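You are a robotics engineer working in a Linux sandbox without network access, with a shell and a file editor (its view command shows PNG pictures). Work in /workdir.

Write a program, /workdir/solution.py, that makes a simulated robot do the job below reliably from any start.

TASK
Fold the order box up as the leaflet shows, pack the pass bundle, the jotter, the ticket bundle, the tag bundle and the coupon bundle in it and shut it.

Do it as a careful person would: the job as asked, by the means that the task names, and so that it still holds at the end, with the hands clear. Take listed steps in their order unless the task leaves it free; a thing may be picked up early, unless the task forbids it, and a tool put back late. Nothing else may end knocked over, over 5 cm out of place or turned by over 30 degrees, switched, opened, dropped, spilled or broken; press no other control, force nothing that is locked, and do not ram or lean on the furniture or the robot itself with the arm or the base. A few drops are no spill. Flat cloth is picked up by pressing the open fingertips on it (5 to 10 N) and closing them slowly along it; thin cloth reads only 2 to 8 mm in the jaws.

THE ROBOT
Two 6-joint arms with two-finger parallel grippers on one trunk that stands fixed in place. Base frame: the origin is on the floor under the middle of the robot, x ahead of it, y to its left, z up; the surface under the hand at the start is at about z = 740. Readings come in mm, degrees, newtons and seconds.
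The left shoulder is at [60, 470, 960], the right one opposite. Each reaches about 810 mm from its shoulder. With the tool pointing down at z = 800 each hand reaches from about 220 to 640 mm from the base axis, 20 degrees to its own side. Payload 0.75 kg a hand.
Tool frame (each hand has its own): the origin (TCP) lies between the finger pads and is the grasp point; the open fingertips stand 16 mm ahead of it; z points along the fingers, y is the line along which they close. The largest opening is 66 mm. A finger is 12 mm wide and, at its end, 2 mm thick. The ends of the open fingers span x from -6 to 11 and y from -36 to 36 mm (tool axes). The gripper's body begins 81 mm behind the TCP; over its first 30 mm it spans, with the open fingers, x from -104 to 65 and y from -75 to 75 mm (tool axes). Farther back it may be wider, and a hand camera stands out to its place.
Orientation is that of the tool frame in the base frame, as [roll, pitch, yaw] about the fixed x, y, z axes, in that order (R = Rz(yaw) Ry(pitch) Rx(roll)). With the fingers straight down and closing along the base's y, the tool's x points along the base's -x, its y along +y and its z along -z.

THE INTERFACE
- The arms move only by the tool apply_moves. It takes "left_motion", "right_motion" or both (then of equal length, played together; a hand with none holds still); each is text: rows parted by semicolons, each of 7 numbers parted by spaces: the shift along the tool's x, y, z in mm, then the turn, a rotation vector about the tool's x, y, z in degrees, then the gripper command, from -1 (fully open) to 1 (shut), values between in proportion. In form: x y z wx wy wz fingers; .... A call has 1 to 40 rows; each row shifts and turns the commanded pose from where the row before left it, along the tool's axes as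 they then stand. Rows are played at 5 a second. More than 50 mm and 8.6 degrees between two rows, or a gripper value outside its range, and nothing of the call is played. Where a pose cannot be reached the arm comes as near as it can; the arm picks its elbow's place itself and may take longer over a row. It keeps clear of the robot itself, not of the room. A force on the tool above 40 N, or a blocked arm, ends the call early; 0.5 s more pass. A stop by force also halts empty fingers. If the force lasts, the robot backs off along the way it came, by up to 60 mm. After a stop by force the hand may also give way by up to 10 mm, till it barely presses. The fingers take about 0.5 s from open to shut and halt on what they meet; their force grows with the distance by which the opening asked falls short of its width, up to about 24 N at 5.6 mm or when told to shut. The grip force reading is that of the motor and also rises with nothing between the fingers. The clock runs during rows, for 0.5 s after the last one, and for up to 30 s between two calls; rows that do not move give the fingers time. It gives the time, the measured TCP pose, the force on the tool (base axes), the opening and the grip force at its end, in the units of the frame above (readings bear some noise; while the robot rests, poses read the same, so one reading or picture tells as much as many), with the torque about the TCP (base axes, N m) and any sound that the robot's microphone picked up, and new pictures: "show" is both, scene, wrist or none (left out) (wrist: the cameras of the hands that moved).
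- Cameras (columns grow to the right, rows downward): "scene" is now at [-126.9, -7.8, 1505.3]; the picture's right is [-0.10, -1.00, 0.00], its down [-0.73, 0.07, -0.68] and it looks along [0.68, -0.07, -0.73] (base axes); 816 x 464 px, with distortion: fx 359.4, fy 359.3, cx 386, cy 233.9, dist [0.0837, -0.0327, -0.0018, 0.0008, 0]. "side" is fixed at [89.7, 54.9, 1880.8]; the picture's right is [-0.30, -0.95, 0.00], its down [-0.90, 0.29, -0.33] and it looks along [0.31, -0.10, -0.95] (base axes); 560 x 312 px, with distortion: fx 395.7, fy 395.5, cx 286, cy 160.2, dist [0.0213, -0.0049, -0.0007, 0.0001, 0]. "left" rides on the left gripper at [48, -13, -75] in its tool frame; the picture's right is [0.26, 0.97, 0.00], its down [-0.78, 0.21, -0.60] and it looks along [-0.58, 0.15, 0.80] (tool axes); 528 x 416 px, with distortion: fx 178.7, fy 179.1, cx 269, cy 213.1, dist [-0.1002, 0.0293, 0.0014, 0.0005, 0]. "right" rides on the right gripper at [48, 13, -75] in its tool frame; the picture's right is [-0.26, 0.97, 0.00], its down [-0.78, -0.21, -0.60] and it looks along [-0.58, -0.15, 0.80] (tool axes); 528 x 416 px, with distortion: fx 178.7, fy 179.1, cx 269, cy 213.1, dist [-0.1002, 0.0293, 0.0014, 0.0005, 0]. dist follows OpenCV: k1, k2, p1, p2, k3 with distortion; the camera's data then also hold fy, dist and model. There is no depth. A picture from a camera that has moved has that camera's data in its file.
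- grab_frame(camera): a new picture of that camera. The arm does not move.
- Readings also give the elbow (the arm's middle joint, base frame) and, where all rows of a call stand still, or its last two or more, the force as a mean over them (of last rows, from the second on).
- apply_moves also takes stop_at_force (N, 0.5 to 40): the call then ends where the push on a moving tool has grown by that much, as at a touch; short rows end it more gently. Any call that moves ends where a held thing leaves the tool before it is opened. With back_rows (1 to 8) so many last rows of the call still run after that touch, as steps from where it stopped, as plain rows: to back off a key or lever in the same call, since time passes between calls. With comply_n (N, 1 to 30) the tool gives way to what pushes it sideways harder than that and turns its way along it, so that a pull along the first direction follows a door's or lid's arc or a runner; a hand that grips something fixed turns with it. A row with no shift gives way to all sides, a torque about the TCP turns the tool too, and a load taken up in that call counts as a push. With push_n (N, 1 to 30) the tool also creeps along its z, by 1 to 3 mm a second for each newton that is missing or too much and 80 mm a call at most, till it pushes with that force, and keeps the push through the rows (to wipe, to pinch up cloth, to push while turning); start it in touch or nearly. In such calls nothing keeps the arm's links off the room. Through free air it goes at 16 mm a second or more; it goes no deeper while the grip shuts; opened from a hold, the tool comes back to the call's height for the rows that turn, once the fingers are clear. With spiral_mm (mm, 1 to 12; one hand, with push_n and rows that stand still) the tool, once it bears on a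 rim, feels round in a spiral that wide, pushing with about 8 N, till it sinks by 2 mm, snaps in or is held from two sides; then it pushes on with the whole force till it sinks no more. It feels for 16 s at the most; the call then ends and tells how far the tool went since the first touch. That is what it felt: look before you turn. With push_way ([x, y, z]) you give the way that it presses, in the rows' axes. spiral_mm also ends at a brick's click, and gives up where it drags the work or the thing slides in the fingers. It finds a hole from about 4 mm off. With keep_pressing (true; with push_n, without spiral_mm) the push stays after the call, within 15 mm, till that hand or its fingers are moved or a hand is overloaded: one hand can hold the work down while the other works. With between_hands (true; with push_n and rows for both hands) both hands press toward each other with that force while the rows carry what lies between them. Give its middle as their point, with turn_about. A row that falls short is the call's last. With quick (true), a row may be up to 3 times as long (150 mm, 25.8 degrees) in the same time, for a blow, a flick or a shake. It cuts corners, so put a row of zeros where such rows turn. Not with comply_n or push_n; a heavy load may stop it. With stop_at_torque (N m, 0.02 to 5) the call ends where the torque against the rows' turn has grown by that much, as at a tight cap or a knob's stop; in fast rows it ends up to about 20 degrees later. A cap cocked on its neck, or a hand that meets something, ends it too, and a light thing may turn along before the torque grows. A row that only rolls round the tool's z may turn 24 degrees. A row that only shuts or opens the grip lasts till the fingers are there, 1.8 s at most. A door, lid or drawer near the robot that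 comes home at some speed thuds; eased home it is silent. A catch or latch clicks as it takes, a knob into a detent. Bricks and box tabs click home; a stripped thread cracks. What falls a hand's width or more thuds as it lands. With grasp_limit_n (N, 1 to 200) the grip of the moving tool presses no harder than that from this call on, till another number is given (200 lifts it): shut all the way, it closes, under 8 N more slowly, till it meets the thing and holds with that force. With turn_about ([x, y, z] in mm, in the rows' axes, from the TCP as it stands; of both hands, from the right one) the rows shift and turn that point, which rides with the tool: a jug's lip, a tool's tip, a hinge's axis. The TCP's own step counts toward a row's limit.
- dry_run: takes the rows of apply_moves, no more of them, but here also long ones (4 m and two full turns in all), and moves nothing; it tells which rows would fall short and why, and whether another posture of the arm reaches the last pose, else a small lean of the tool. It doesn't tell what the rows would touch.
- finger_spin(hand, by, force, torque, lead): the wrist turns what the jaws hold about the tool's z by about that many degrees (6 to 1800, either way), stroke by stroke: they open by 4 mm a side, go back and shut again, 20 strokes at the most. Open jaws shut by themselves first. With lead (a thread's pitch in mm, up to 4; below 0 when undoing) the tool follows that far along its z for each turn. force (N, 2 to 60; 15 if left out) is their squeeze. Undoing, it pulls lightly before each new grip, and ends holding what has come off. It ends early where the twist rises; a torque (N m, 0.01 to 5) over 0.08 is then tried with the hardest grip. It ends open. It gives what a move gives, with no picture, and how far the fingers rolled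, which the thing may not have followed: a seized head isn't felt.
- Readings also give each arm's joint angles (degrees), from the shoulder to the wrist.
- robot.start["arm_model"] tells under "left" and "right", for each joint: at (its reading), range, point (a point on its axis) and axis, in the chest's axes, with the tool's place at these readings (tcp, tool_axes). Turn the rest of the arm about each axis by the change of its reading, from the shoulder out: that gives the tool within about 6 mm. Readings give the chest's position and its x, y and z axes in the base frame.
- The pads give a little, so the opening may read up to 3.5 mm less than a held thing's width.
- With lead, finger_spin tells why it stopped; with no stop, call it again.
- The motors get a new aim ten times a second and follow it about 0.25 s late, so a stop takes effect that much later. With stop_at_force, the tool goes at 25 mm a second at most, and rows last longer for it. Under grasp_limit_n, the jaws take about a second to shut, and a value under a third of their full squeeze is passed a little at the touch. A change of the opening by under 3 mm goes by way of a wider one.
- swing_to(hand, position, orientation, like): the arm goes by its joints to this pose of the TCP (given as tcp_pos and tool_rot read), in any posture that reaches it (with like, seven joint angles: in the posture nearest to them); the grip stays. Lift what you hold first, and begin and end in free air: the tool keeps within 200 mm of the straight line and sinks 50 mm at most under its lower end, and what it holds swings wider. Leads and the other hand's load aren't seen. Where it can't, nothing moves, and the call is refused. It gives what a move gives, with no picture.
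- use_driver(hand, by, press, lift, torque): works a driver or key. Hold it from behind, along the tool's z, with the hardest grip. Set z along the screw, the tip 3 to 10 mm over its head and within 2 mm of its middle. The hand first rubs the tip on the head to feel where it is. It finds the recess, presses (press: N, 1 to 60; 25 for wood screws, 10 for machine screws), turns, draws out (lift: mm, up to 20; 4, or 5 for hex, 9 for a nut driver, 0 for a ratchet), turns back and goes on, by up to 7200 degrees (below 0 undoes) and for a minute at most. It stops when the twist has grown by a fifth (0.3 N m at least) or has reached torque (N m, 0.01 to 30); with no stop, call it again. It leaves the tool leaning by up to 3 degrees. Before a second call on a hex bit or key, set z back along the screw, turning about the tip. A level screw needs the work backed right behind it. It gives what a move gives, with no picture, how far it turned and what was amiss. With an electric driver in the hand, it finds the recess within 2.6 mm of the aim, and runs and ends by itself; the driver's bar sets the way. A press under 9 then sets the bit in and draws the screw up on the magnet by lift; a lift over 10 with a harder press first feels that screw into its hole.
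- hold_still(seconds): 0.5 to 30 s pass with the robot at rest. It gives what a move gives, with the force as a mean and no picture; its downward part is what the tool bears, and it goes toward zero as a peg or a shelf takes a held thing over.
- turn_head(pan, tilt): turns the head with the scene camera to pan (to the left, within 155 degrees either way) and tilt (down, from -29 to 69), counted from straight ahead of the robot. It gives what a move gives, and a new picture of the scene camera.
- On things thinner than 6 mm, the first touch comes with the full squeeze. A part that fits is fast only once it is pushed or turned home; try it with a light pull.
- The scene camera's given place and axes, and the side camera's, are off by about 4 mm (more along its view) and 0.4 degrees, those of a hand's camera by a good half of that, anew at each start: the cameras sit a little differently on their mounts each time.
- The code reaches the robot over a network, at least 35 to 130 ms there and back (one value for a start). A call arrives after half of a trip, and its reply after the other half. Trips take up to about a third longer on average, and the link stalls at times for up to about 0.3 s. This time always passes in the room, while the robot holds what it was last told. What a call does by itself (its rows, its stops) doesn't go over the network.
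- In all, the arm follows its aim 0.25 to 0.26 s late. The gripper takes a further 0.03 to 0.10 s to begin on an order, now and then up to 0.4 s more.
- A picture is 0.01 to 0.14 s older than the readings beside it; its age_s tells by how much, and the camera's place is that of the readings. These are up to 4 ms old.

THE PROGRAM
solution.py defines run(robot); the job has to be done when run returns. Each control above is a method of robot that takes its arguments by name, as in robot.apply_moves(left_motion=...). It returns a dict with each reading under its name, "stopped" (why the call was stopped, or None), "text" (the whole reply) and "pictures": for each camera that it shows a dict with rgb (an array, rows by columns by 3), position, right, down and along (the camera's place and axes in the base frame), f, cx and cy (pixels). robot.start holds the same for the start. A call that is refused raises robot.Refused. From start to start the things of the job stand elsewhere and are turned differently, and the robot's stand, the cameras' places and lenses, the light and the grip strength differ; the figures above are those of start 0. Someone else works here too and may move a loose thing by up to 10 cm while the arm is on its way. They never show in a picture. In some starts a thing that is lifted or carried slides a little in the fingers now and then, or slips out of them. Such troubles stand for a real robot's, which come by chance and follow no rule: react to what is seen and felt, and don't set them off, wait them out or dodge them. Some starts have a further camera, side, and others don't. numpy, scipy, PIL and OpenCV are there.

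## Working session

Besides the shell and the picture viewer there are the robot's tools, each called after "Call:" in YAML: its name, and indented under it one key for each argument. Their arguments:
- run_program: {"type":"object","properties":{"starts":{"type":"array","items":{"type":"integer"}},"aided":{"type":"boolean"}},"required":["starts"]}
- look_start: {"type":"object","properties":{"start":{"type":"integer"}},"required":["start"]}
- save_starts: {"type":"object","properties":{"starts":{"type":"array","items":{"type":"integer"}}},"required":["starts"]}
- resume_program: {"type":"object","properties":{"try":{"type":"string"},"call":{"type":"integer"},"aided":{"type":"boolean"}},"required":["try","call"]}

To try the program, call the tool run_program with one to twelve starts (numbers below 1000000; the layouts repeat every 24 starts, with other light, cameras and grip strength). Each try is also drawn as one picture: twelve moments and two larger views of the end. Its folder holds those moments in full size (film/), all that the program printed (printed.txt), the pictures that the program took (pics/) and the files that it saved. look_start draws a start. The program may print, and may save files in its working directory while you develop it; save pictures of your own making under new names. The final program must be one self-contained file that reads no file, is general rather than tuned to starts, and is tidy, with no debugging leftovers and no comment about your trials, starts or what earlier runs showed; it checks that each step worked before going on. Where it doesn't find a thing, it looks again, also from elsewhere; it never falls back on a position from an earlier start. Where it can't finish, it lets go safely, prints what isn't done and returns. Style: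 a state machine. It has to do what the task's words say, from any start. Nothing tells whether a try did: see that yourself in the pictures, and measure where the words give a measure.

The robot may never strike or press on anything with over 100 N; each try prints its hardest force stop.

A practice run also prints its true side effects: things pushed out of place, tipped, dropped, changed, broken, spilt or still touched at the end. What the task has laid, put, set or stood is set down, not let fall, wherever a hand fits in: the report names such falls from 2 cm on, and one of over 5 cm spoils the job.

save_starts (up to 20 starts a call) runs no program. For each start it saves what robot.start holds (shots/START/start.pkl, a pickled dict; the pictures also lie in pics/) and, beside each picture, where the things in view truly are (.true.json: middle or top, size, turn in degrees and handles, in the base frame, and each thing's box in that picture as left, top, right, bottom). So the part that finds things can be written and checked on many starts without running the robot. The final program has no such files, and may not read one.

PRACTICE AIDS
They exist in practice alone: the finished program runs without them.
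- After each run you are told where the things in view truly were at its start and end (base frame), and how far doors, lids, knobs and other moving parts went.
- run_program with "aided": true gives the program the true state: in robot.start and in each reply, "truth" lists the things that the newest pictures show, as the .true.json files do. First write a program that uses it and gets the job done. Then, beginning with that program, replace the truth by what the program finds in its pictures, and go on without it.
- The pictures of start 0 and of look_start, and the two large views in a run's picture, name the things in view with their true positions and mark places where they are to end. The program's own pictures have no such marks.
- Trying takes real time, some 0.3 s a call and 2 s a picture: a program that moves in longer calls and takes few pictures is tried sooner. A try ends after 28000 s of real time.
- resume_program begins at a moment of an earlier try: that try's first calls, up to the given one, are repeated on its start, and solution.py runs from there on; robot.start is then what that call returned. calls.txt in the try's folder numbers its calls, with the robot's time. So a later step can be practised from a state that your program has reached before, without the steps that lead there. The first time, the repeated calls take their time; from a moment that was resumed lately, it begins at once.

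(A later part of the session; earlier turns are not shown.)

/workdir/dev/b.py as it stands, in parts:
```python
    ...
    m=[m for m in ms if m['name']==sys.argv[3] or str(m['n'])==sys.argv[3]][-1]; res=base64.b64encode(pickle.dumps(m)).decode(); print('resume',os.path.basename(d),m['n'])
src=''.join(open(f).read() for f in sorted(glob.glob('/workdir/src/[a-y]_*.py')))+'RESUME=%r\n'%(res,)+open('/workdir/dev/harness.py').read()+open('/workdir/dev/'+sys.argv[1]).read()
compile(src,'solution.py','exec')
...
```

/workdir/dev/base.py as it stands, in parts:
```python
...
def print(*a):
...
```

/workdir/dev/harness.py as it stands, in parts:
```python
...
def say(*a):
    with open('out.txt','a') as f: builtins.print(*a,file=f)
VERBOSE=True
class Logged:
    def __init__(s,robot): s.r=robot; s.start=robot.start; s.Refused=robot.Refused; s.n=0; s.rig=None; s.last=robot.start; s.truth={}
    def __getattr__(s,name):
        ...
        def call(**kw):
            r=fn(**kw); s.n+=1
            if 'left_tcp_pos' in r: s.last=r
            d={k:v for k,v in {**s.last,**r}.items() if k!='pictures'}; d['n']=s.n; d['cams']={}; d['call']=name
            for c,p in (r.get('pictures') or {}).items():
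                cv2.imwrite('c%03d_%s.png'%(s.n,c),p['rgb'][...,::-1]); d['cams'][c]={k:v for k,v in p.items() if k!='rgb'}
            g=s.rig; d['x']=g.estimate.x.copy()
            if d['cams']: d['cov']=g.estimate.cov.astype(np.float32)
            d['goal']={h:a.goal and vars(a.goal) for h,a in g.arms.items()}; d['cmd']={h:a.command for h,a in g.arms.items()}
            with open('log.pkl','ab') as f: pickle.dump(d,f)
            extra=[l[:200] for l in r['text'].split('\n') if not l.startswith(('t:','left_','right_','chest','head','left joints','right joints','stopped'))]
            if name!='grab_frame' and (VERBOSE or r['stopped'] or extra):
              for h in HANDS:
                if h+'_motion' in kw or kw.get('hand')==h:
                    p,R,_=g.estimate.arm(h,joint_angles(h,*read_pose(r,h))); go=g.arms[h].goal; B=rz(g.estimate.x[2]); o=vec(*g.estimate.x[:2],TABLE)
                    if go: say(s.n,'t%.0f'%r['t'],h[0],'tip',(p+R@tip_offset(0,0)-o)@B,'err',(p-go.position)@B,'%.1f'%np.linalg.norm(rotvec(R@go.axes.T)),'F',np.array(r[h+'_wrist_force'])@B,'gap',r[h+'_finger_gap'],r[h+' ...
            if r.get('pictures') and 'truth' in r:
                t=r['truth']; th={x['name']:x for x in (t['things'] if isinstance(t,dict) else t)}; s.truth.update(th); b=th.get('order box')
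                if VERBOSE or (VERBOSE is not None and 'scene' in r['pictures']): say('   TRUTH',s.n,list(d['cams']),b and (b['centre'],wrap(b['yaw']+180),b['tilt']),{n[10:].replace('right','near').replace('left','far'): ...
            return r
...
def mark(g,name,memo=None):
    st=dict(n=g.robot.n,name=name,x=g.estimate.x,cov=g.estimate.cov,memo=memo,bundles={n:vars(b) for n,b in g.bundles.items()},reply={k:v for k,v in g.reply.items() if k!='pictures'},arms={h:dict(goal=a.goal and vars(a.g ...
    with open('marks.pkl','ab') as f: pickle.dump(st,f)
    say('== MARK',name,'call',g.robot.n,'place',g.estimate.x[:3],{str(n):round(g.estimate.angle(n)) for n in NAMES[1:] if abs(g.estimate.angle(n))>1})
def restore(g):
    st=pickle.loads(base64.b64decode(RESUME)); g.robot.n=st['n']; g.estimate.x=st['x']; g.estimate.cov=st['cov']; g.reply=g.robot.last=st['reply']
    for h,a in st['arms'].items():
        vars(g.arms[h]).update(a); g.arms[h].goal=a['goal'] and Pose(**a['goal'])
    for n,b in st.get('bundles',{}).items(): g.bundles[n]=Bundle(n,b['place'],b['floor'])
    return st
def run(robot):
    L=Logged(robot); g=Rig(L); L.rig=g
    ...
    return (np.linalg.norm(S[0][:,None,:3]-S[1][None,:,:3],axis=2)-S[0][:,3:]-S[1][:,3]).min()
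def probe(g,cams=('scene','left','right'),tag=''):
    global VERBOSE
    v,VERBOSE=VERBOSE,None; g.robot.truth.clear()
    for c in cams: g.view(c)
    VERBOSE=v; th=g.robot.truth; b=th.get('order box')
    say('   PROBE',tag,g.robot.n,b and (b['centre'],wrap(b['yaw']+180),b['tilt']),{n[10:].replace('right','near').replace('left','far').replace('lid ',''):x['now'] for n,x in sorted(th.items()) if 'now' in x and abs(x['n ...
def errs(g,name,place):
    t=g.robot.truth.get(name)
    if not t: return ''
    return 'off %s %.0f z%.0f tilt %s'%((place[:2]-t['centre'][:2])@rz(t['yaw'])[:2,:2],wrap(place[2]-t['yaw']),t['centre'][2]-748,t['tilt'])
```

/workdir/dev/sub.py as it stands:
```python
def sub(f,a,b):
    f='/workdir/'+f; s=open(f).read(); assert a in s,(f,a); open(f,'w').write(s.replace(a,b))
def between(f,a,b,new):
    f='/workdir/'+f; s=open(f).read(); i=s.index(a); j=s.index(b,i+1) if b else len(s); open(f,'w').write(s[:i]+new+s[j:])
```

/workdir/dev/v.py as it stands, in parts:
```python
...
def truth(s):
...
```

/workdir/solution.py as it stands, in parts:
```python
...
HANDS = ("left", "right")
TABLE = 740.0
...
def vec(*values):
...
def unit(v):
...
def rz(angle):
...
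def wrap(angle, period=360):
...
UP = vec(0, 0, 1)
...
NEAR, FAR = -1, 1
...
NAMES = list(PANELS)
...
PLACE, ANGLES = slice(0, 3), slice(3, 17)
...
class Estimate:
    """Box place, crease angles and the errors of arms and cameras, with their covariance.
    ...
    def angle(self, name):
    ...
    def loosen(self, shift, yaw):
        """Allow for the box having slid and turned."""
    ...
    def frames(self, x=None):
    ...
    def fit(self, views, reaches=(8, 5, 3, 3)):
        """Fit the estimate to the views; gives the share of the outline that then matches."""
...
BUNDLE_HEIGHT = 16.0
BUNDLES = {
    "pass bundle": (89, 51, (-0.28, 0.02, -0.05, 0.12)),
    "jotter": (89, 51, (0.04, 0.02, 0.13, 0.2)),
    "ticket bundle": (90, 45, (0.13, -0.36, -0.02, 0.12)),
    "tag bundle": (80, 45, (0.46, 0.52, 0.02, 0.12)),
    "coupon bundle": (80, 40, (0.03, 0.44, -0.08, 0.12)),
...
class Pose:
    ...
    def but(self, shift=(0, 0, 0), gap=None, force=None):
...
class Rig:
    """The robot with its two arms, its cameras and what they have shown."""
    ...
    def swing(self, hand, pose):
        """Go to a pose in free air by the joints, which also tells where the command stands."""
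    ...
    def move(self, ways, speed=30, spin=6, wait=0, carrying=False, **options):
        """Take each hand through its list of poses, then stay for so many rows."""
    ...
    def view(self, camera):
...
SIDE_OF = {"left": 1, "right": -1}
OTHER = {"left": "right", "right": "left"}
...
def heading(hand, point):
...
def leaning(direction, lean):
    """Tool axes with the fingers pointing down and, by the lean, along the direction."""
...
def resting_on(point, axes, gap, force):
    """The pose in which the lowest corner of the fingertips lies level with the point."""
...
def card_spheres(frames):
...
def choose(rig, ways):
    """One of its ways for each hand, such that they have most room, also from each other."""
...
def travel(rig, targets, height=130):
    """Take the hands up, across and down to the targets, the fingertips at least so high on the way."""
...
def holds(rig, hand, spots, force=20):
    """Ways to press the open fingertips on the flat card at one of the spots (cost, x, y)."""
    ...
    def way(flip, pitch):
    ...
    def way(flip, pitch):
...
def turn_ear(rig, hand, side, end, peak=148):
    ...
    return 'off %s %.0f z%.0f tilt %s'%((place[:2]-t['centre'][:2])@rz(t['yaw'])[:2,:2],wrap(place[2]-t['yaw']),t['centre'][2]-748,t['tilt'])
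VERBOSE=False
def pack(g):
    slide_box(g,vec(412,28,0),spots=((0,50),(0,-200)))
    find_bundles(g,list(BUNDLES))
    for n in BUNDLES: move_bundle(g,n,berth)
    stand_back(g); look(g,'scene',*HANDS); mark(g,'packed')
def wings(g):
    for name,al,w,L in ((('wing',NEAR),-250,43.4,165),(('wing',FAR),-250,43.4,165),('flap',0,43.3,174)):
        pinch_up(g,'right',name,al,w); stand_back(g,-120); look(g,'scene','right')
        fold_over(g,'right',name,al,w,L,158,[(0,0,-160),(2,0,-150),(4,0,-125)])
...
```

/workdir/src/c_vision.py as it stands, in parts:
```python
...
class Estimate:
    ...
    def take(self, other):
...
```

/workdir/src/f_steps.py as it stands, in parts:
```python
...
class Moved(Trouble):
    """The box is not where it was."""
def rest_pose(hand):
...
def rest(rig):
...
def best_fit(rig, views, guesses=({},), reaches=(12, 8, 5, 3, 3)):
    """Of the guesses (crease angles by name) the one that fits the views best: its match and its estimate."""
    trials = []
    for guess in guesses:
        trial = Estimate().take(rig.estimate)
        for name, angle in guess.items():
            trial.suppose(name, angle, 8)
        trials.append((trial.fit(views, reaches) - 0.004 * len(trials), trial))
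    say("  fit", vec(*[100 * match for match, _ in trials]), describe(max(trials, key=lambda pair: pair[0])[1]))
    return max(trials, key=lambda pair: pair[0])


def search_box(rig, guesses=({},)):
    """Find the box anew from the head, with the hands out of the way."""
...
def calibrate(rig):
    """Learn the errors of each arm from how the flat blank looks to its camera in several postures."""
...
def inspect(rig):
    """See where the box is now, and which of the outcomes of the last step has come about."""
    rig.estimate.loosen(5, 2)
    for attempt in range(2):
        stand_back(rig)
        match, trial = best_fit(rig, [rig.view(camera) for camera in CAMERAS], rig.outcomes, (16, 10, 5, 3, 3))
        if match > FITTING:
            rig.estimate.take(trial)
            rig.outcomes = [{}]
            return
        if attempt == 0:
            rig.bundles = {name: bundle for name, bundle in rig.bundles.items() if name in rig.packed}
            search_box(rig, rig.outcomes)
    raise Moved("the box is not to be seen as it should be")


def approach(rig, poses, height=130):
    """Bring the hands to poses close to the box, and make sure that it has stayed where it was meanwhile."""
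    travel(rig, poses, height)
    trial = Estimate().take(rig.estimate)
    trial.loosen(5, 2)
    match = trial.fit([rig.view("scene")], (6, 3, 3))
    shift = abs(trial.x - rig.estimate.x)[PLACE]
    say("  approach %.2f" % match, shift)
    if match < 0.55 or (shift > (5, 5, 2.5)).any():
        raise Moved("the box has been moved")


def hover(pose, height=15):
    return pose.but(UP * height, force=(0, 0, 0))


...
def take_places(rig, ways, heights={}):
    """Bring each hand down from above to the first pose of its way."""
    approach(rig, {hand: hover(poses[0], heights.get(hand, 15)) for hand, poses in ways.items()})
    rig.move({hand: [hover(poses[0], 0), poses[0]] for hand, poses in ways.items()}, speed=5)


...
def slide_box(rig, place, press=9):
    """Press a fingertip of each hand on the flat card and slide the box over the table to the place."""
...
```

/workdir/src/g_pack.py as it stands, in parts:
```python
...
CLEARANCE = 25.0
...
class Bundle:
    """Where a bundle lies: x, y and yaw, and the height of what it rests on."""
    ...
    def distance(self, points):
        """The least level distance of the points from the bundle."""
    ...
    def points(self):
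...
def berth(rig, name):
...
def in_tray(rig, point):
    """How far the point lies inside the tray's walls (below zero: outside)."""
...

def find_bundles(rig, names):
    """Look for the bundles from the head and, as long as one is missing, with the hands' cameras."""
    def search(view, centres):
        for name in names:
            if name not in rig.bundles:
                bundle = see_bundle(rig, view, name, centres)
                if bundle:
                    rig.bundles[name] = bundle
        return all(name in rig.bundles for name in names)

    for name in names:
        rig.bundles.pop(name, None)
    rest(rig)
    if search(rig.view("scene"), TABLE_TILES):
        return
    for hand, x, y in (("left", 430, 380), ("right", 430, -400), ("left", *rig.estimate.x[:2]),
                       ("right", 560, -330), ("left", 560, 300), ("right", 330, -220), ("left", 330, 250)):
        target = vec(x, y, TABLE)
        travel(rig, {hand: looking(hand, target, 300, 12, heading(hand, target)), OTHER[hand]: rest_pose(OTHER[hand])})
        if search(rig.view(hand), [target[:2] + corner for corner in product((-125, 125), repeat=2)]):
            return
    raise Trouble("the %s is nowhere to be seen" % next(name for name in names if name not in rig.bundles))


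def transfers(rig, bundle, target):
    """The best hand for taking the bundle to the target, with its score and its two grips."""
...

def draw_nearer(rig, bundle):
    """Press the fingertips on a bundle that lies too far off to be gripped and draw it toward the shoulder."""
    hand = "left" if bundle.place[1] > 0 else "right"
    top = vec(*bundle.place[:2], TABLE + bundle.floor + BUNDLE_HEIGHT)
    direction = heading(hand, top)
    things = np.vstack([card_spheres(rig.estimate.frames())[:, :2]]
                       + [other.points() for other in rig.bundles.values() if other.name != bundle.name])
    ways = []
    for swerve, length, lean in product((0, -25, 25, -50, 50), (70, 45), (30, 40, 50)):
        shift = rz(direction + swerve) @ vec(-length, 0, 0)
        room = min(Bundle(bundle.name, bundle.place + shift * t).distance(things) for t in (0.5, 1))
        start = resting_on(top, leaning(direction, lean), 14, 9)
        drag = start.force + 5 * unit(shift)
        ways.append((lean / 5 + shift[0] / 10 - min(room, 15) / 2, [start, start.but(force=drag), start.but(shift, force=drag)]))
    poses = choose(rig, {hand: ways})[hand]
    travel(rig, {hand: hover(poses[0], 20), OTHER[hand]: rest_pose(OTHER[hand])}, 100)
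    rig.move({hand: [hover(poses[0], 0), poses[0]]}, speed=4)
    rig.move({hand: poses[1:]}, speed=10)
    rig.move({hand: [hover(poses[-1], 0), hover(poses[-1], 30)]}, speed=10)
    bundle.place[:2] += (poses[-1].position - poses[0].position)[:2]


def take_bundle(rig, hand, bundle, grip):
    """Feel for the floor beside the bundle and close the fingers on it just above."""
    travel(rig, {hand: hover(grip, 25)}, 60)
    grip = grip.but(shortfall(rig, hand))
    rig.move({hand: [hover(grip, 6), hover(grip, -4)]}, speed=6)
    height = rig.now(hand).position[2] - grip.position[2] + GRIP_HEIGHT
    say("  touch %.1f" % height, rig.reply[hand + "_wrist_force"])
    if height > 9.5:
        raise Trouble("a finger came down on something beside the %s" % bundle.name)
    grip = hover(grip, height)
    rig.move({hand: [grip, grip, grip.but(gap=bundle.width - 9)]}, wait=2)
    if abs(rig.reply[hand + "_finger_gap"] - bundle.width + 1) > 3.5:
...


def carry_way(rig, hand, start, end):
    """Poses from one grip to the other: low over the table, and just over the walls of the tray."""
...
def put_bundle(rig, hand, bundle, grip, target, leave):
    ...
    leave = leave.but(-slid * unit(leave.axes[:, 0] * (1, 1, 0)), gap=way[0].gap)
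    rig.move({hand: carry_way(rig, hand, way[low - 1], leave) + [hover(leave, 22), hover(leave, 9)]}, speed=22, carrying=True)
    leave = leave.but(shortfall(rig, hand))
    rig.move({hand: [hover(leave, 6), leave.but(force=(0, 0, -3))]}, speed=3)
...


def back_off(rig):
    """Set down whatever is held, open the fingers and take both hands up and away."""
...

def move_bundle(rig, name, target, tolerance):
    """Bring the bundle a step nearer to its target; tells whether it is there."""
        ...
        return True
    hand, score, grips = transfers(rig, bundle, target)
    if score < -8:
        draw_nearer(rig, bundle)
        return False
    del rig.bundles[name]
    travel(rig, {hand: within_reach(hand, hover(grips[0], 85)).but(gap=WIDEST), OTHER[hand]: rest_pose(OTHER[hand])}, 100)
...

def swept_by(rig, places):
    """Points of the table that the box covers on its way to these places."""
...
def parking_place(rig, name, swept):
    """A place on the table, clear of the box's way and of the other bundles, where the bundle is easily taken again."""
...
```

View /workdir/pics/m.png

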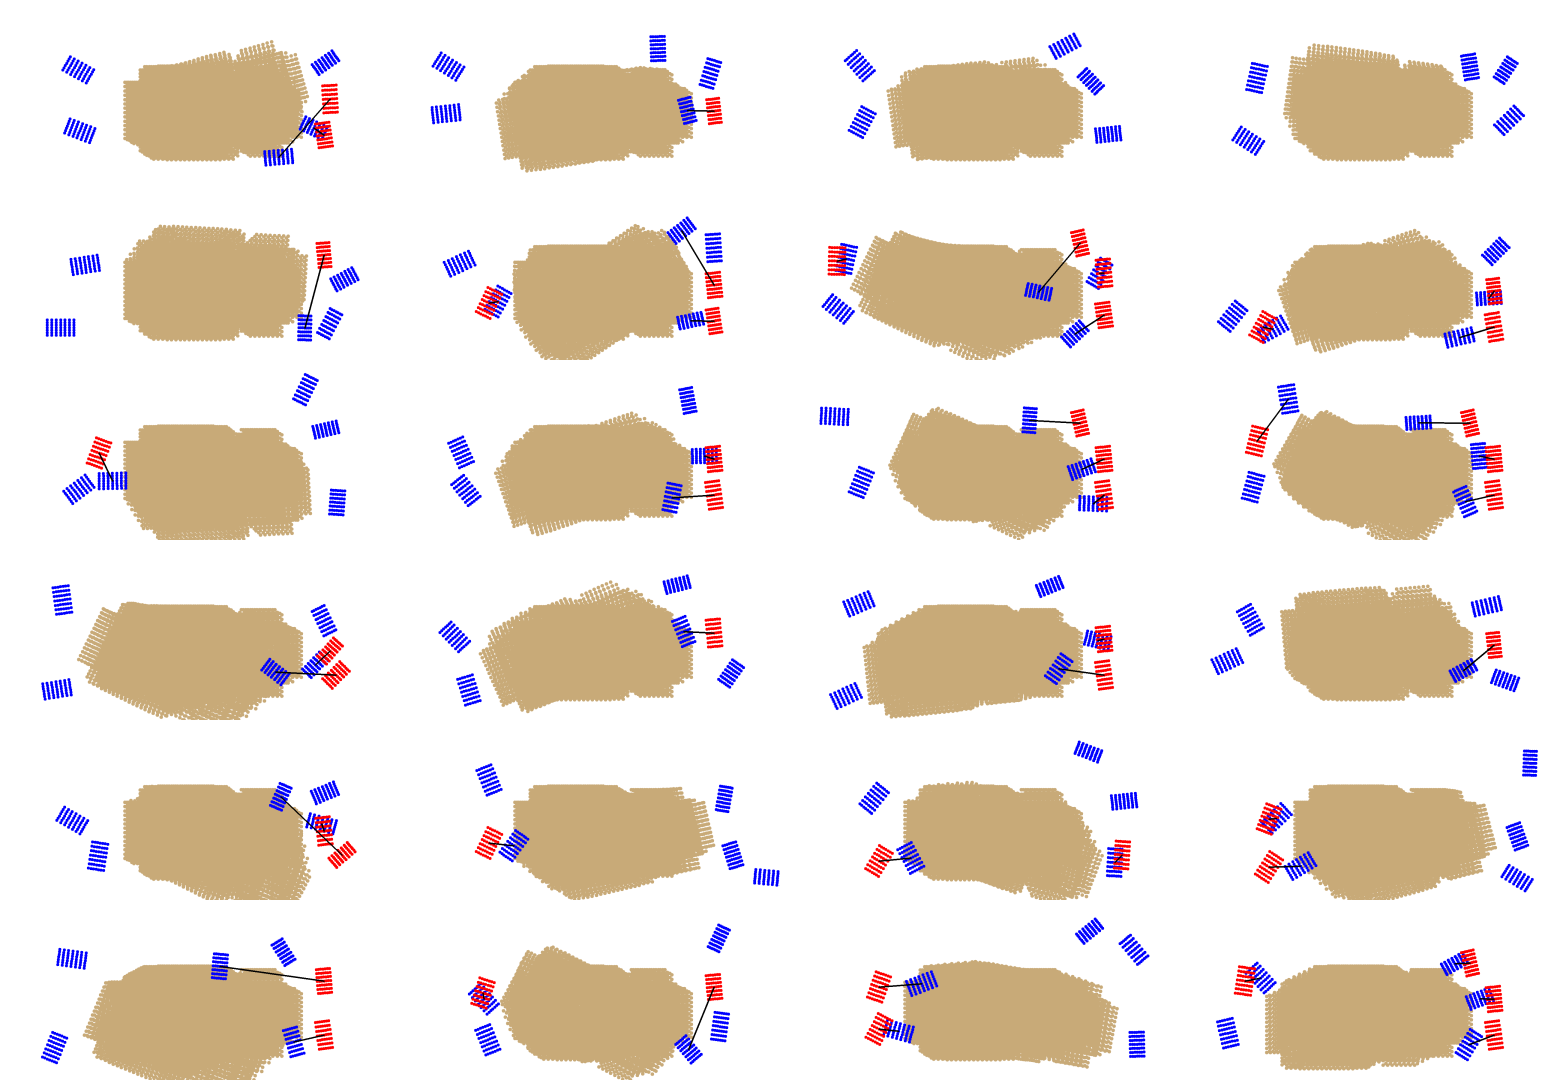

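```bash
cd /workdir; python3 - <<'E'
exec(open('/workdir/dev/sub.py').read())
between('src/f_steps.py','def approach','def hover','''def confirm_box(rig):
    """Make sure that the box has stayed where it was while the hands were on their way."""
    trial = Estimate().take(rig.estimate)
    trial.loosen(5, 2)
    match = trial.fit([rig.view("scene")], (6, 3, 3))
    shift = abs(trial.x - rig.estimate.x)[PLACE]
    say("  confirm %.2f" % match, shift)
    if match < 0.55 or (shift > (5, 5, 2.5)).any():
        raise Moved("the box has been moved")


''')
sub('src/f_steps.py','''    approach(rig, {hand: hover(poses[0], heights.get(hand, 15)) for hand, poses in ways.items()})
''','''    travel(rig, {hand: hover(poses[0], heights.get(hand, 15)) for hand, poses in ways.items()})
    confirm_box(rig)
''')
sub('src/f_steps.py','''            rig.bundles = {name: bundle for name, bundle in rig.bundles.items() if name in rig.packed}
''','')
sub('src/g_pack.py','''    rig.move({hand: carry_way(rig, hand, way[low - 1], leave) + [hover(leave, 22), hover(leave, 9)]}, speed=22, carrying=True)
''','''    rig.move({hand: carry_way(rig, hand, way[low - 1], leave)}, speed=22, carrying=True)
    if in_tray(rig, target.place) > 0:
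        confirm_box(rig)
    rig.move({hand: [hover(leave, 22), hover(leave, 9)]}, speed=22, carrying=True)
''')
between('src/g_pack.py','def draw_nearer','def take_bundle','''def draw_nearer(rig, bundle):
    """Press the fingertips on a bundle that lies where it cannot be gripped and draw it toward a better place."""
    hand = "left" if bundle.place[1] > 0 else "right"
    top = vec(*bundle.place[:2], TABLE + bundle.floor + BUNDLE_HEIGHT)
    toward = vec(400, 420 * SIDE_OF[hand], top[2]) - top
    things = np.vstack([card_spheres(rig.estimate.frames())[:, :2]]
                       + [other.points() for other in rig.bundles.values() if other.name != bundle.name])
    ways = []
    for swerve, length, lean in product((0, -25, 25, -50, 50), (70, 45), (0, 15, 30, 40, 50)):
        shift = rz(swerve) @ unit(toward) * length
        room = min(Bundle(bundle.name, bundle.place + shift * t).distance(things) for t in (0.5, 1))
        start = resting_on(top, leaning(heading(hand, top), lean), 14, 9)
        drag = start.force + 5 * unit(shift)
        cost = lean / 5 - shift @ unit(toward) / 10 - min(room, 15) / 2
        ways.append((cost, [start, start.but(force=drag), start.but(shift, force=drag)]))
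    poses = choose(rig, {hand: ways})[hand]
    del rig.bundles[bundle.name]
    travel(rig, {hand: hover(poses[0], 20), OTHER[hand]: rest_pose(OTHER[hand])}, 100)
    rig.move({hand: [hover(poses[0], 0), poses[0]]}, speed=4)
    rig.move({hand: poses[1:]}, speed=10)
    rig.move({hand: [hover(poses[-1], 0), hover(poses[-1], 30)]}, speed=10)
    rig.bundles[bundle.name] = Bundle(bundle.name, bundle.place + poses[-1].position - poses[0].position)


''')
sub('src/g_pack.py','''def find_bundles(rig, names):
    """Look for the bundles from the head and, as long as one is missing, with the hands' cameras."""
''','''def find_bundles(rig, names):
    """Look for those of the bundles whose place is not known: from the head, then with the hands' cameras."""
''')
sub('src/g_pack.py','''    for name in names:
        rig.bundles.pop(name, None)
''','''    if all(name in rig.bundles for name in names):
        return
''')
between('src/g_pack.py','def move_bundle','    hand, score, grips = transfers(rig, bundle, target)','''def move_bundle(rig, name, target):
    """Take the bundle to the target and see where it has come to lie; or, if it has moved, only see that."""
    bundle = rig.bundles[name]
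''')
s=open('src/g_pack.py').read(); i=s.index('def move_bundle'); s=s[:i]+s[i:].replace('        return False\n','        return\n').replace('    return False\n',''); open('src/g_pack.py','w').write(s)

sub('dev/harness.py',"memo=memo,","memo=memo,packed=list(g.packed),focus=g.focus,")
sub('dev/harness.py',"    return st\n","    g.packed=st.get('packed',[]); g.focus=st.get('focus',0)\n    for a in g.arms.values(): a.adrift=False\n    return st\n")
sub('dev/harness.py',"say('== MARK',name,'call',g.robot.n,'place',g.estimate.x[:3],{str(n):round(g.estimate.angle(n)) for n in NAMES[1:] if abs(g.estimate.angle(n))>1})","say('== MARK',name,'call',g.robot.n,'t',g.reply['t'],describe(g.estimate),true_state(g))")
sub('dev/harness.py',"VERBOSE=True\n",'''VERBOSE=False
SHORT={'front':'F','top':'T','inner':'I','back':'B','lid':'L','flap':'P',('side',-1):'Sn',('side',1):'Sf',('wing',-1):'Wn',('wing',1):'Wf',('ear',-1,1):'Enf',('ear',1,1):'Eff',('ear',-1,-1):'Enb',('ear',1,-1):'Efb'}
TSHORT={'front wall':'F','wall top':'T','inner wall':'I','back wall':'B','lid':'L','lid flap':'P','right side':'Sn','left side':'Sf','right lid wing':'Wn','left lid wing':'Wf','right front ear':'Enf','left front ear':'Eff','right back ear':'Enb','left back ear':'Efb'}
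def describe(E): return '(%.0f %.0f %.1f) '%tuple(E.x[:3])+' '.join('%s%.0f'%(k,E.angle(n)) for n,k in SHORT.items() if abs(E.angle(n))>1.5)
def true_state(g,only=None):
    th=g.robot.truth; b=th.get('order box')
    if not th: return ''
    return '|| '+(('(%.0f %.0f %.0f%s) '%(*b['centre'][:2],wrap(b['yaw']+180),' tilt%d'%b['tilt'] if b['tilt'] else '')) if b else '')+' '.join('%s%.0f'%(k,th['order box '+n]['now']) for n,k in TSHORT.items() if 'order box '+n in th and abs(th['order box '+n]['now'])>1.5)
''')
between('dev/harness.py','def probe','def errs','''def probe(g,cams=('scene','left','right'),tag=''):
    if 'truth' not in g.robot.start: return
    g.robot.truth.clear()
    for c in cams: g.view(c)
    say('   PROBE',tag,g.robot.n,true_state(g))
''')
s=open('dev/harness.py').read(); i=s.index("                if VERBOSE or (VERBOSE is not None"); j=s.index('\n',i); s=s[:i]+s[j+1:]
s=s.replace("if not l.startswith(('t:',","if not l.startswith(('stops so far','t:',"); open('dev/harness.py','w').write(s)
sub('src/f_steps.py',"describe(max(trials, key=lambda pair: pair[0])[1]))","describe(max(trials, key=lambda pair: pair[0])[1]), true_state(rig))")
E
cat > src/i_job.py <<'E'
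# -------------------------------------------------------- the state machine

SIDES_PLACE, EARS_PLACE, PACKING_PLACE = vec(412, 35, 0), vec(395, 5, 0), vec(412, 28, 0)

# A stage has a place for the box, a test of what has been seen, and a step that is repeated till the test holds.
Stage = namedtuple("Stage", "title place focus done step tries")


def fold_stage(title, name, place, focus=0):
    def step(rig):
        (fold_over if rig.estimate.angle(name) > FOLDS[name].raised else pinch_up)(rig, name)
    return Stage(title, place, focus, lambda rig: rig.estimate.angle(name) > FOLDS[name].folded, step, 8)


def ear_stage(title, name):
    return Stage(title, EARS_PLACE, 0, lambda rig: rig.estimate.angle(name) > 65, lambda rig: turn_ear(rig, name), 4)


def front_stage():
    def standing(rig):
        return rig.estimate.angle("front") > 80

    def step(rig):
        (seat_front if standing(rig) else roll_front)(rig)
    return Stage("lock the front wall", EARS_PLACE, 0, lambda rig: standing(rig) and rig.seatings > (rig.clicks < 2), step, 8)


def pack_stage(name):
    def done(rig):
        bundle, target = rig.bundles.get(name), berth(rig, name)
        if bundle and max(np.linalg.norm((bundle.place - target.place)[:2]), abs(wrap(bundle.place[2] - target.place[2], 180))) < 8:
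            rig.packed.append(name)
        return name in rig.packed

    def step(rig):
        rig.bundles.update({packed: berth(rig, packed) for packed in rig.packed})
        find_bundles(rig, [name])
        move_bundle(rig, name, berth(rig, name))
        return "decide"
    return Stage("pack the " + name, PACKING_PLACE, 0, done, step, 12)


STAGES = [
    fold_stage("raise the near side wall", ("side", NEAR), SIDES_PLACE),
    fold_stage("raise the far side wall", ("side", FAR), SIDES_PLACE),
    *[ear_stage("turn in ear %d" % number, name) for number, name in enumerate(EARS, 1)],
    fold_stage("crease the front wall's top", "top", EARS_PLACE),
    front_stage(),
    *[pack_stage(name) for name in BUNDLES],
    fold_stage("fold in the near wing", ("wing", NEAR), PACKING_PLACE, -120),
    fold_stage("fold in the far wing", ("wing", FAR), PACKING_PLACE, -120),
    fold_stage("fold in the lid's flap", "flap", PACKING_PLACE, -120),
]


class Job:
    """Each state is a method that gives the name of the next state; trouble leads to "recover"."""

    def __init__(self, rig):
        self.rig = rig
        self.stages = list(STAGES)
        self.calibrated = False
        self.tries = Counter()
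        self.trouble = None

    def run(self, state="survey"):
        while state != "end":
            try:
                state = getattr(self, state)()
            except (Trouble, self.rig.robot.Refused) as trouble:
                say("  TROUBLE", self.rig.robot.n, state, trouble)
                self.trouble = trouble
                state = "recover" if self.may_try("recover", 8) else "give_up"

    def may_try(self, what, limit):
        self.tries[what] += 1
        return self.tries[what] <= limit

    def survey(self):
        for hand in HANDS:
            self.rig.swing(hand, rest_pose(hand))
        search_box(self.rig)
        calibrate(self.rig)
        self.calibrated = True
        mark(self.rig, "cal", len(self.stages))
        return "decide"

    def decide(self):
        while self.stages and self.stages[0].done(self.rig):
            mark(self.rig, self.stages[0].title, len(self.stages) - 1)
            del self.stages[0]
            self.tries.clear()
        if not self.stages:
            return "finish"
        self.rig.focus = self.stages[0].focus
        off = abs(self.stages[0].place - self.rig.estimate.x[PLACE])
        return "clear" if (off > (14, 16, 5)).any() else "work"

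    def clear(self):
        """Put a bundle that lies in the box's way aside."""
        rig = self.rig
        loose = [name for name in BUNDLES if name not in rig.packed]
        find_bundles(rig, loose)
        swept = swept_by(rig, [stage.place for stage in self.stages])
        in_way = [name for name in loose if rig.bundles[name].distance(swept) < CLEARANCE]
        if not in_way:
            return "slide"
        if not self.may_try("clear", 20):
            return "give_up"
        move_bundle(rig, in_way[0], parking_place(rig, in_way[0], swept))
        return "clear"

    def slide(self):
        if not self.may_try("slide", 6):
            return "give_up"
        slide_box(self.rig, self.stages[0].place)
        return "inspect"

    def work(self):
        stage = self.stages[0]
        if not self.may_try("work", stage.tries):
            return "give_up"
        return stage.step(self.rig) or "inspect"

    def inspect(self):
        inspect(self.rig)
        return "decide"

    def recover(self):
        back_off(self.rig)
        return "inspect" if self.calibrated else "survey"

    def finish(self):
        rest(self.rig)
        return "end"

    def give_up(self):
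        print("Not done:", "; ".join(stage.title for stage in self.stages), "| last trouble:", self.trouble)
        say("GIVE UP")
        for way_out in (back_off, rest):
            try:
                way_out(self.rig)
            except (Trouble, self.rig.robot.Refused) as trouble:
                print("The hands could not be taken clear:", trouble)
        return "end"


def run(robot):
    Job(Rig(robot)).run()
E
cat > dev/full.py <<'E'
def experiment(g,st):
    job=Job(g)
    if st: job.stages=job.stages[len(job.stages)-st['memo']-EXTRA:]; job.calibrated=True
    job.run('decide' if st else 'survey')
EXTRA=0
E
cat > dev/s.sh <<'E'
#!/bin/bash
# s.sh RUN [grep pattern] : outputs of all starts of a run
for d in $(ls -d /workdir/runs/$1_*); do echo "#### $d"; grep -E "${2:-.}" $d/out.txt | cut -c1-${3:-200}; done
E
chmod +x dev/s.sh; python3 dev/b.py full.py; python3 -m pyflakes solution.py 2>/dev/null | head
```

```text
(no output)
```

Call:
run_program:
  starts: [3,10,15,19]
  aided: true

```text
start 3: the program ran to its end; ended at 641 s after 359 calls; force stops 1, the hardest at 40 N; side effects: none; picture: runs/047_start3/film.png
truly, at the start (base frame, mm): order box middle [467.0, 58.0, 741.0], turned 172.0 degrees; pass bundle middle [311.0, 389.0, 748.0], turned 57.0 degrees; order box inside top [467.0, 56.0, 743.0], turned 172.0 degrees; jotter middle [520.0, 360.0, 748.0], turned 168.0 degrees; ticket bundle middle [379.0, -480.0, 748.0], turned -46.0 degrees; tag bundle middle [557.0, -350.0, 748.0], turned -171.0 degrees; coupon bundle middle [546.0, -469.0, 748.0], turned -33.0 degrees; order box right side middle [346.0, 74.0, 741.0], turned to 0.0 degrees (shut 90.0, open 0.0); order box right front ear middle [362.0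, 191.0, 741.0], turned to -0.0 degrees (shut 90.0, open 0.0); order box right back ear middle [330.0, -41.0, 741.0], turned to 0.0 degrees (shut 90.0, open 0.0); order box right lid wing middle [325.0, -158.0, 741.0], turned to 0.0 degrees (shut 90.0, open 0.0); order box lid middle [436.0, -170.0, 741.0], turned to 0.0 degrees (shut 90.0, open 0.0); order box front wall middle [483.0, 174.0, 741.0], turned to -0.0 degrees (shut 90.0, open 0.0); order box lid flap middle [421.0, -276.0, 741.0], turned to 0.0 degrees (shut 90.0, open 0.0); order box back wall middle [451.0, -59.0, 741.0], turned to -0.0 degrees (shut 90.0, open 0.0); order box wall top middle [487.0, 202.0, 741.0], turned to -0.0 degrees (shut 90.0, open 0.0)
truly, at the end (base frame, mm): order box middle [402.0, -57.0, 741.0], turned -179.0 degrees; pass bundle middle [311.0, 389.0, 748.0], turned 57.0 degrees; order box inside top [402.0, -59.0, 743.0], turned -179.0 degrees; jotter middle [520.0, 360.0, 748.0], turned 168.0 degrees; ticket bundle middle [314.0, -493.0, 748.0], turned -50.0 degrees; tag bundle middle [570.0, -371.0, 748.0], turned -168.0 degrees; coupon bundle middle [546.0, -469.0, 748.0], turned -33.0 degrees; order box lid flap middle [407.0, -394.0, 742.0], turned to 0.4 degrees (shut 90.0, open 0.0); order box right lid wing middle [294.0, -291.0, 743.0], turned to 0.3 degrees (shut 90.0, open 0.0); order box lid middle [406.0, -286.0, 742.0], turned to -1.3 degrees (shut 90.0, open 0.0); order box left lid wing middle [518.0, -288.0, 743.0], turned to 0.4 degrees (shut 90.0, open 0.0); order box right back ear middle [332.0, -150.0, 770.0], turned to 81.5 degrees (shut 90.0, open 0.0); order box back wall middle [404.0, -174.0, 742.0], turned to 1.2 degrees (shut 90.0, open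 0.0); order box left back ear middle [478.0, -146.0, 773.0], turned to 85.2 degrees (shut 90.0, open 0.0); order box inner wall middle [400.0, 84.0, 785.0], turned to 50.9 degrees (shut 90.0, open 0.0); order box wall top middle [400.0, 86.0, 758.0], turned to 33.0 degrees (shut 90.0, open 0.0)
truly, parts that move: order box right side turns from 90 (shut) to 0 (open) degrees: 0 at the start, 0 to 142.4 on the way, 83.3 at the end; order box right front ear turns from 90 (shut) to 0 (open) degrees: -0 at the start, -17.2 to 146.7 on the way, 85 at the end; order box right back ear turns from 90 (shut) to 0 (open) degrees: 0 at the start, -17.2 to 140.6 on the way, 81.5 at the end; order box right lid wing turns from 90 (shut) to 0 (open) degrees: 0 at the start, 0 to 0.3 on the way, 0.3 at the end; order box lid turns from 90 (shut) to 0 (open) degrees: 0 at the start, -1.6 to 3.2 on the way, -1.3 at the end; order box front wall turns from 90 (shut) to 0 (open) degrees: -0 at the start, -0.1 to 90.3 on the way, 15.8 at the end; order box lid flap turns from 90 (shut) to 0 (open) degrees: 0 at the start, 0 to 0.4 on the way, 0.4 at the end; order box back wall turns from 90 (shut) to 0 (open) degrees: -0 at the start, -0.2 to 18.1 on the way, 1.2 at the end
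Not done: lock the front wall; pack the pass bundle; pack the jotter; pack the ticket bundle; pack the tag bundle; pack the coupon bundle; fold in the near wing; fold in the far wing; fold in the lid's flap | last trouble: a finger came down on something beside the tag bundle

start 10: the program ran to its end; ended at 622 s after 366 calls; force stops 1, the hardest at 40 N; side effects: none; picture: runs/047_start10/film.png
truly, at the start (base frame, mm): order box middle [430.0, 64.0, 741.0], turned 155.0 degrees; pass bundle middle [372.0, 379.0, 748.0], turned 158.0 degrees; order box inside top [429.0, 62.0, 743.0], turned 155.0 degrees; jotter middle [592.0, 468.0, 748.0], turned -93.0 degrees; ticket bundle middle [301.0, -394.0, 748.0], turned -92.0 degrees; tag bundle middle [416.0, -356.0, 748.0], turned 109.0 degrees; coupon bundle middle [579.0, -182.0, 748.0], turned 176.0 degrees; order box right front ear middle [368.0, 221.0, 741.0], turned to -0.0 degrees (shut 90.0, open 0.0); order box right side middle [319.0, 115.0, 741.0], turned to 0.0 degrees (shut 90.0, open 0.0); order box front wall middle [479.0, 170.0, 741.0], turned to -0.0 degrees (shut 90.0, open 0.0); order box wall top middle [491.0, 196.0, 741.0], turned to -0.0 degrees (shut 90.0, open 0.0); order box inner wall middle [503.0, 222.0, 741.0], turned to -0.0 degrees (shut 90.0, open 0.0); order box lid middle [334.0, -145.0, 741.0], turned to 0.0 degrees (shut 90.0, open 0.0); order box right back ear middle [270.0, 8.0, 741.0], turned to 0.0 degrees (shut 90.0, open 0.0); order box right lid wing middle [231.0, -101.0, 741.0], turned to 0.0 degrees (shut 90.0, open 0.0); order box lid flap middle [289.0, -242.0, 741.0], turned to 0.0 degrees (shut 90.0, open 0.0)
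truly, at the end (base frame, mm): order box middle [406.0, -15.0, 742.0], turned 180.0 degrees; pass bundle middle [372.0, 379.0, 748.0], turned 158.0 degrees; order box inside top [406.0, -16.0, 743.0], turned 180.0 degrees; jotter middle [592.0, 468.0, 748.0], turned -93.0 degrees; ticket bundle middle [331.0, -430.0, 748.0], turned -171.0 degrees; tag bundle middle [453.0, -431.0, 748.0], turned -174.0 degrees; coupon bundle middle [570.0, -350.0, 748.0], turned -167.0 degrees; order box lid flap middle [405.0, -352.0, 742.0], turned to 0.2 degrees (shut 90.0, open 0.0); order box right lid wing middle [293.0, -247.0, 742.0], turned to 0.2 degrees (shut 90.0, open 0.0); order box lid middle [405.0, -244.0, 741.0], turned to 0.0 degrees (shut 90.0, open 0.0); order box left lid wing middle [517.0, -248.0, 742.0], turned to 0.3 degrees (shut 90.0, open 0.0); order box inner wall middle [407.0, 109.0, 814.0], turned to 31.0 degrees (shut 90.0, open 0.0); order box wall top middle [407.0, 108.0, 786.0], turned to 4.7 degrees (shut 90.0, open 0.0); order box right back ear middle [327.0, -107.0, 775.0], turned to 81.8 degrees (shut 90.0, open 0.0); order box back wall middle [406.0, -132.0, 742.0], turned to -0.0 degrees (shut 90.0, open 0.0); order box right front ear middle [329.0, 76.0, 776.0], turned to 85.2 degrees (shut 90.0, open 0.0)
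truly, parts that move: order box right front ear turns from 90 (shut) to 0 (open) degrees: -0 at the start, -21.3 to 144.1 on the way, 85.2 at the end; order box right side turns from 90 (shut) to 0 (open) degrees: 0 at the start, 0 to 143.9 on the way, 85.3 at the end; order box front wall turns from 90 (shut) to 0 (open) degrees: -0 at the start, -0.2 to 101.5 on the way, 54.9 at the end; order box wall top turns from 90 (shut) to 0 (open) degrees: -0 at the start, -0 to 17.9 on the way, 4.7 at the end; order box inner wall turns from 90 (shut) to 0 (open) degrees: -0 at the start, -0.3 to 65.6 on the way, 31 at the end; order box lid turns from 90 (shut) to 0 (open) degrees: 0 at the start, -0.2 to 0.1 on the way, 0 at the end; order box right back ear turns from 90 (shut) to 0 (open) degrees: 0 at the start, -21.3 to 140.9 on the way, 81.8 at the end; order box right lid wing turns from 90 (shut) to 0 (open) degrees: 0 at the start, 0 to 0.3 on the way, 0.2 at the end
Not done: lock the front wall; pack the pass bundle; pack the jotter; pack the ticket bundle; pack the tag bundle; pack the coupon bundle; fold in the near wing; fold in the far wing; fold in the lid's flap | last trouble: a finger came down on something beside the coupon bundle

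start 15: the program ran to its end; ended at 728 s after 397 calls; force stops 1, the hardest at 40 N; side effects: none; picture: runs/047_start15/film.png
truly, at the start (base frame, mm): order box middle [465.0, 72.0, 741.0], turned -175.0 degrees; pass bundle middle [376.0, 459.0, 748.0], turned 115.0 degrees; order box inside top [465.0, 70.0, 743.0], turned -175.0 degrees; jotter middle [514.0, 382.0, 748.0], turned -151.0 degrees; ticket bundle middle [559.0, -406.0, 748.0], turned -77.0 degrees; tag bundle middle [312.0, -467.0, 748.0], turned 70.0 degrees; coupon bundle middle [345.0, -328.0, 748.0], turned 119.0 degrees; order box right front ear middle [332.0, 178.0, 741.0], turned to -0.0 degrees (shut 90.0, open 0.0); order box right side middle [343.0, 61.0, 741.0], turned to 0.0 degrees (shut 90.0, open 0.0); order box right lid wing middle [375.0, -170.0, 741.0], turned to 0.0 degrees (shut 90.0, open 0.0); order box front wall middle [454.0, 189.0, 741.0], turned to -0.0 degrees (shut 90.0, open 0.0); order box wall top middle [451.0, 218.0, 741.0], turned to -0.0 degrees (shut 90.0, open 0.0); order box right back ear middle [354.0, -56.0, 741.0], turned to 0.0 degrees (shut 90.0, open 0.0); order box inner wall middle [448.0, 246.0, 741.0], turned to -0.0 degrees (shut 90.0, open 0.0); order box lid middle [486.0, -156.0, 741.0], turned to 0.0 degrees (shut 90.0, open 0.0); order box back wall middle [476.0, -45.0, 741.0], turned to -0.0 degrees (shut 90.0, open 0.0)
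truly, at the end (base frame, mm): order box middle [403.0, -48.0, 741.0], turned -178.0 degrees; pass bundle middle [376.0, 459.0, 748.0], turned 115.0 degrees; order box inside top [403.0, -50.0, 743.0], turned -178.0 degrees; jotter middle [514.0, 382.0, 748.0], turned -151.0 degrees; ticket bundle middle [559.0, -406.0, 748.0], turned -77.0 degrees; tag bundle middle [312.0, -467.0, 748.0], turned 70.0 degrees; coupon bundle middle [432.0, -429.0, 748.0], turned -175.0 degrees; order box lid flap middle [417.0, -385.0, 742.0], turned to 0.3 degrees (shut 90.0, open 0.0); order box right lid wing middle [301.0, -285.0, 742.0], turned to 0.5 degrees (shut 90.0, open 0.0); order box lid middle [413.0, -277.0, 741.0], turned to 0.0 degrees (shut 90.0, open 0.0); order box left lid wing middle [525.0, -276.0, 742.0], turned to 0.4 degrees (shut 90.0, open 0.0); order box right back ear middle [329.0, -144.0, 775.0], turned to 81.2 degrees (shut 90.0, open 0.0); order box back wall middle [408.0, -165.0, 741.0], turned to -0.0 degrees (shut 90.0, open 0.0); order box inner wall middle [398.0, 75.0, 815.0], turned to 2.9 degrees (shut 90.0, open 0.0); order box left back ear middle [485.0, -136.0, 775.0], turned to 84.9 degrees (shut 90.0, open 0.0); order box wall top middle [398.0, 74.0, 786.0], turned to 31.9 degrees (shut 90.0, open 0.0)
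truly, parts that move: order box right front ear turns from 90 (shut) to 0 (open) degrees: -0 at the start, -17.4 to 145.5 on the way, 85.9 at the end; order box right side turns from 90 (shut) to 0 (open) degrees: 0 at the start, 0 to 144 on the way, 71.6 at the end; order box right lid wing turns from 90 (shut) to 0 (open) degrees: 0 at the start, 0 to 0.6 on the way, 0.5 at the end; order box front wall turns from 90 (shut) to 0 (open) degrees: -0 at the start, -0.2 to 99.7 on the way, 53.8 at the end; order box wall top turns from 90 (shut) to 0 (open) degrees: -0 at the start, -0 to 64.5 on the way, 31.9 at the end; order box right back ear turns from 90 (shut) to 0 (open) degrees: 0 at the start, -17.7 to 139.5 on the way, 81.2 at the end; order box inner wall turns from 90 (shut) to 0 (open) degrees: -0 at the start, -1.5 to 12.4 on the way, 2.9 at the end; order box lid turns from 90 (shut) to 0 (open) degrees: 0 at the start, -0.2 to 0.1 on the way, 0 at the end
Not done: lock the front wall; pack the pass bundle; pack the jotter; pack the ticket bundle; pack the tag bundle; pack the coupon bundle; fold in the near wing; fold in the far wing; fold in the lid's flap | last trouble: a finger came down on something beside the ticket bundle

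start 19: the program ran to its end; ended at 484 s after 292 calls; force stops 1, the hardest at 40 N; side effects: none; picture: runs/047_start19/film.png
truly, at the start (base frame, mm): order box middle [332.0, -69.0, 741.0], turned -165.0 degrees; pass bundle middle [293.0, 215.0, 748.0], turned -59.0 degrees; order box inside top [333.0, -70.0, 743.0], turned -165.0 degrees; jotter middle [452.0, 295.0, 748.0], turned -46.0 degrees; ticket bundle middle [253.0, -507.0, 748.0], turned -122.0 degrees; tag bundle middle [392.0, -508.0, 748.0], turned 20.0 degrees; coupon bundle middle [636.0, -550.0, 748.0], turned -2.0 degrees; order box front wall middle [301.0, 45.0, 741.0], turned to -0.0 degrees (shut 90.0, open 0.0); order box wall top middle [294.0, 72.0, 741.0], turned to -0.0 degrees (shut 90.0, open 0.0); order box inner wall middle [286.0, 100.0, 741.0], turned to -0.0 degrees (shut 90.0, open 0.0); order box right front ear middle [184.0, 13.0, 741.0], turned to -0.0 degrees (shut 90.0, open 0.0); order box right side middle [214.0, -101.0, 741.0], turned to 0.0 degrees (shut 90.0, open 0.0); order box left front ear middle [419.0, 77.0, 741.0], turned to -0.0 degrees (shut 90.0, open 0.0); order box left side middle [450.0, -36.0, 741.0], turned to 0.0 degrees (shut 90.0, open 0.0); order box right lid wing middle [286.0, -322.0, 741.0], turned to 0.0 degrees (shut 90.0, open 0.0); order box back wall middle [363.0, -182.0, 741.0], turned to -0.0 degrees (shut 90.0, open 0.0)
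truly, at the end (base frame, mm): order box middle [409.0, -88.0, 742.0], turned -176.0 degrees; pass bundle middle [291.0, 321.0, 748.0], turned -32.0 degrees; order box inside top [409.0, -90.0, 743.0], turned -176.0 degrees; jotter middle [449.0, 321.0, 748.0], turned -22.0 degrees; ticket bundle middle [253.0, -507.0, 748.0], turned -122.0 degrees; tag bundle middle [392.0, -508.0, 748.0], turned 20.0 degrees; coupon bundle middle [636.0, -550.0, 748.0], turned -2.0 degrees; order box lid flap middle [432.0, -424.0, 742.0], turned to 0.1 degrees (shut 90.0, open 0.0); order box right lid wing middle [313.0, -328.0, 742.0], turned to 0.4 degrees (shut 90.0, open 0.0); order box lid middle [424.0, -317.0, 741.0], turned to 0.0 degrees (shut 90.0, open 0.0); order box right back ear middle [336.0, -186.0, 775.0], turned to 80.4 degrees (shut 90.0, open 0.0); order box left lid wing middle [536.0, -313.0, 742.0], turned to 0.4 degrees (shut 90.0, open 0.0); order box back wall middle [417.0, -205.0, 742.0], turned to -0.0 degrees (shut 90.0, open 0.0); order box left back ear middle [494.0, -174.0, 776.0], turned to 84.0 degrees (shut 90.0, open 0.0); order box right side middle [304.0, -95.0, 766.0], turned to 70.1 degrees (shut 90.0, open 0.0); small scale middle [450.0, 820.0, 879.0], turned -90.0 degrees
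truly, parts that move: order box front wall turns from 90 (shut) to 0 (open) degrees: -0 at the start, -0.2 to 104.1 on the way, 45.2 at the end; order box wall top turns from 90 (shut) to 0 (open) degrees: -0 at the start, -0 to 63.9 on the way, 30.4 at the end; order box inner wall turns from 90 (shut) to 0 (open) degrees: -0 at the start, -1.5 to 14.9 on the way, 1.5 at the end; order box right front ear turns from 90 (shut) to 0 (open) degrees: -0 at the start, -27 to 147.7 on the way, 86.6 at the end; order box right side turns from 90 (shut) to 0 (open) degrees: 0 at the start, 0 to 145.9 on the way, 70.1 at the end; order box left front ear turns from 90 (shut) to 0 (open) degrees: -0 at the start, -11 to 147.7 on the way, 84.4 at the end; order box left side turns from 90 (shut) to 0 (open) degrees: 0 at the start, 0 to 139.9 on the way, 68.4 at the end; order box right lid wing turns from 90 (shut) to 0 (open) degrees: 0 at the start, 0 to 0.5 on the way, 0.4 at the end
Not done: lock the front wall; pack the pass bundle; pack the jotter; pack the ticket bundle; pack the tag bundle; pack the coupon bundle; fold in the near wing; fold in the far wing; fold in the lid's flap | last trouble: the left hand has no room
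```

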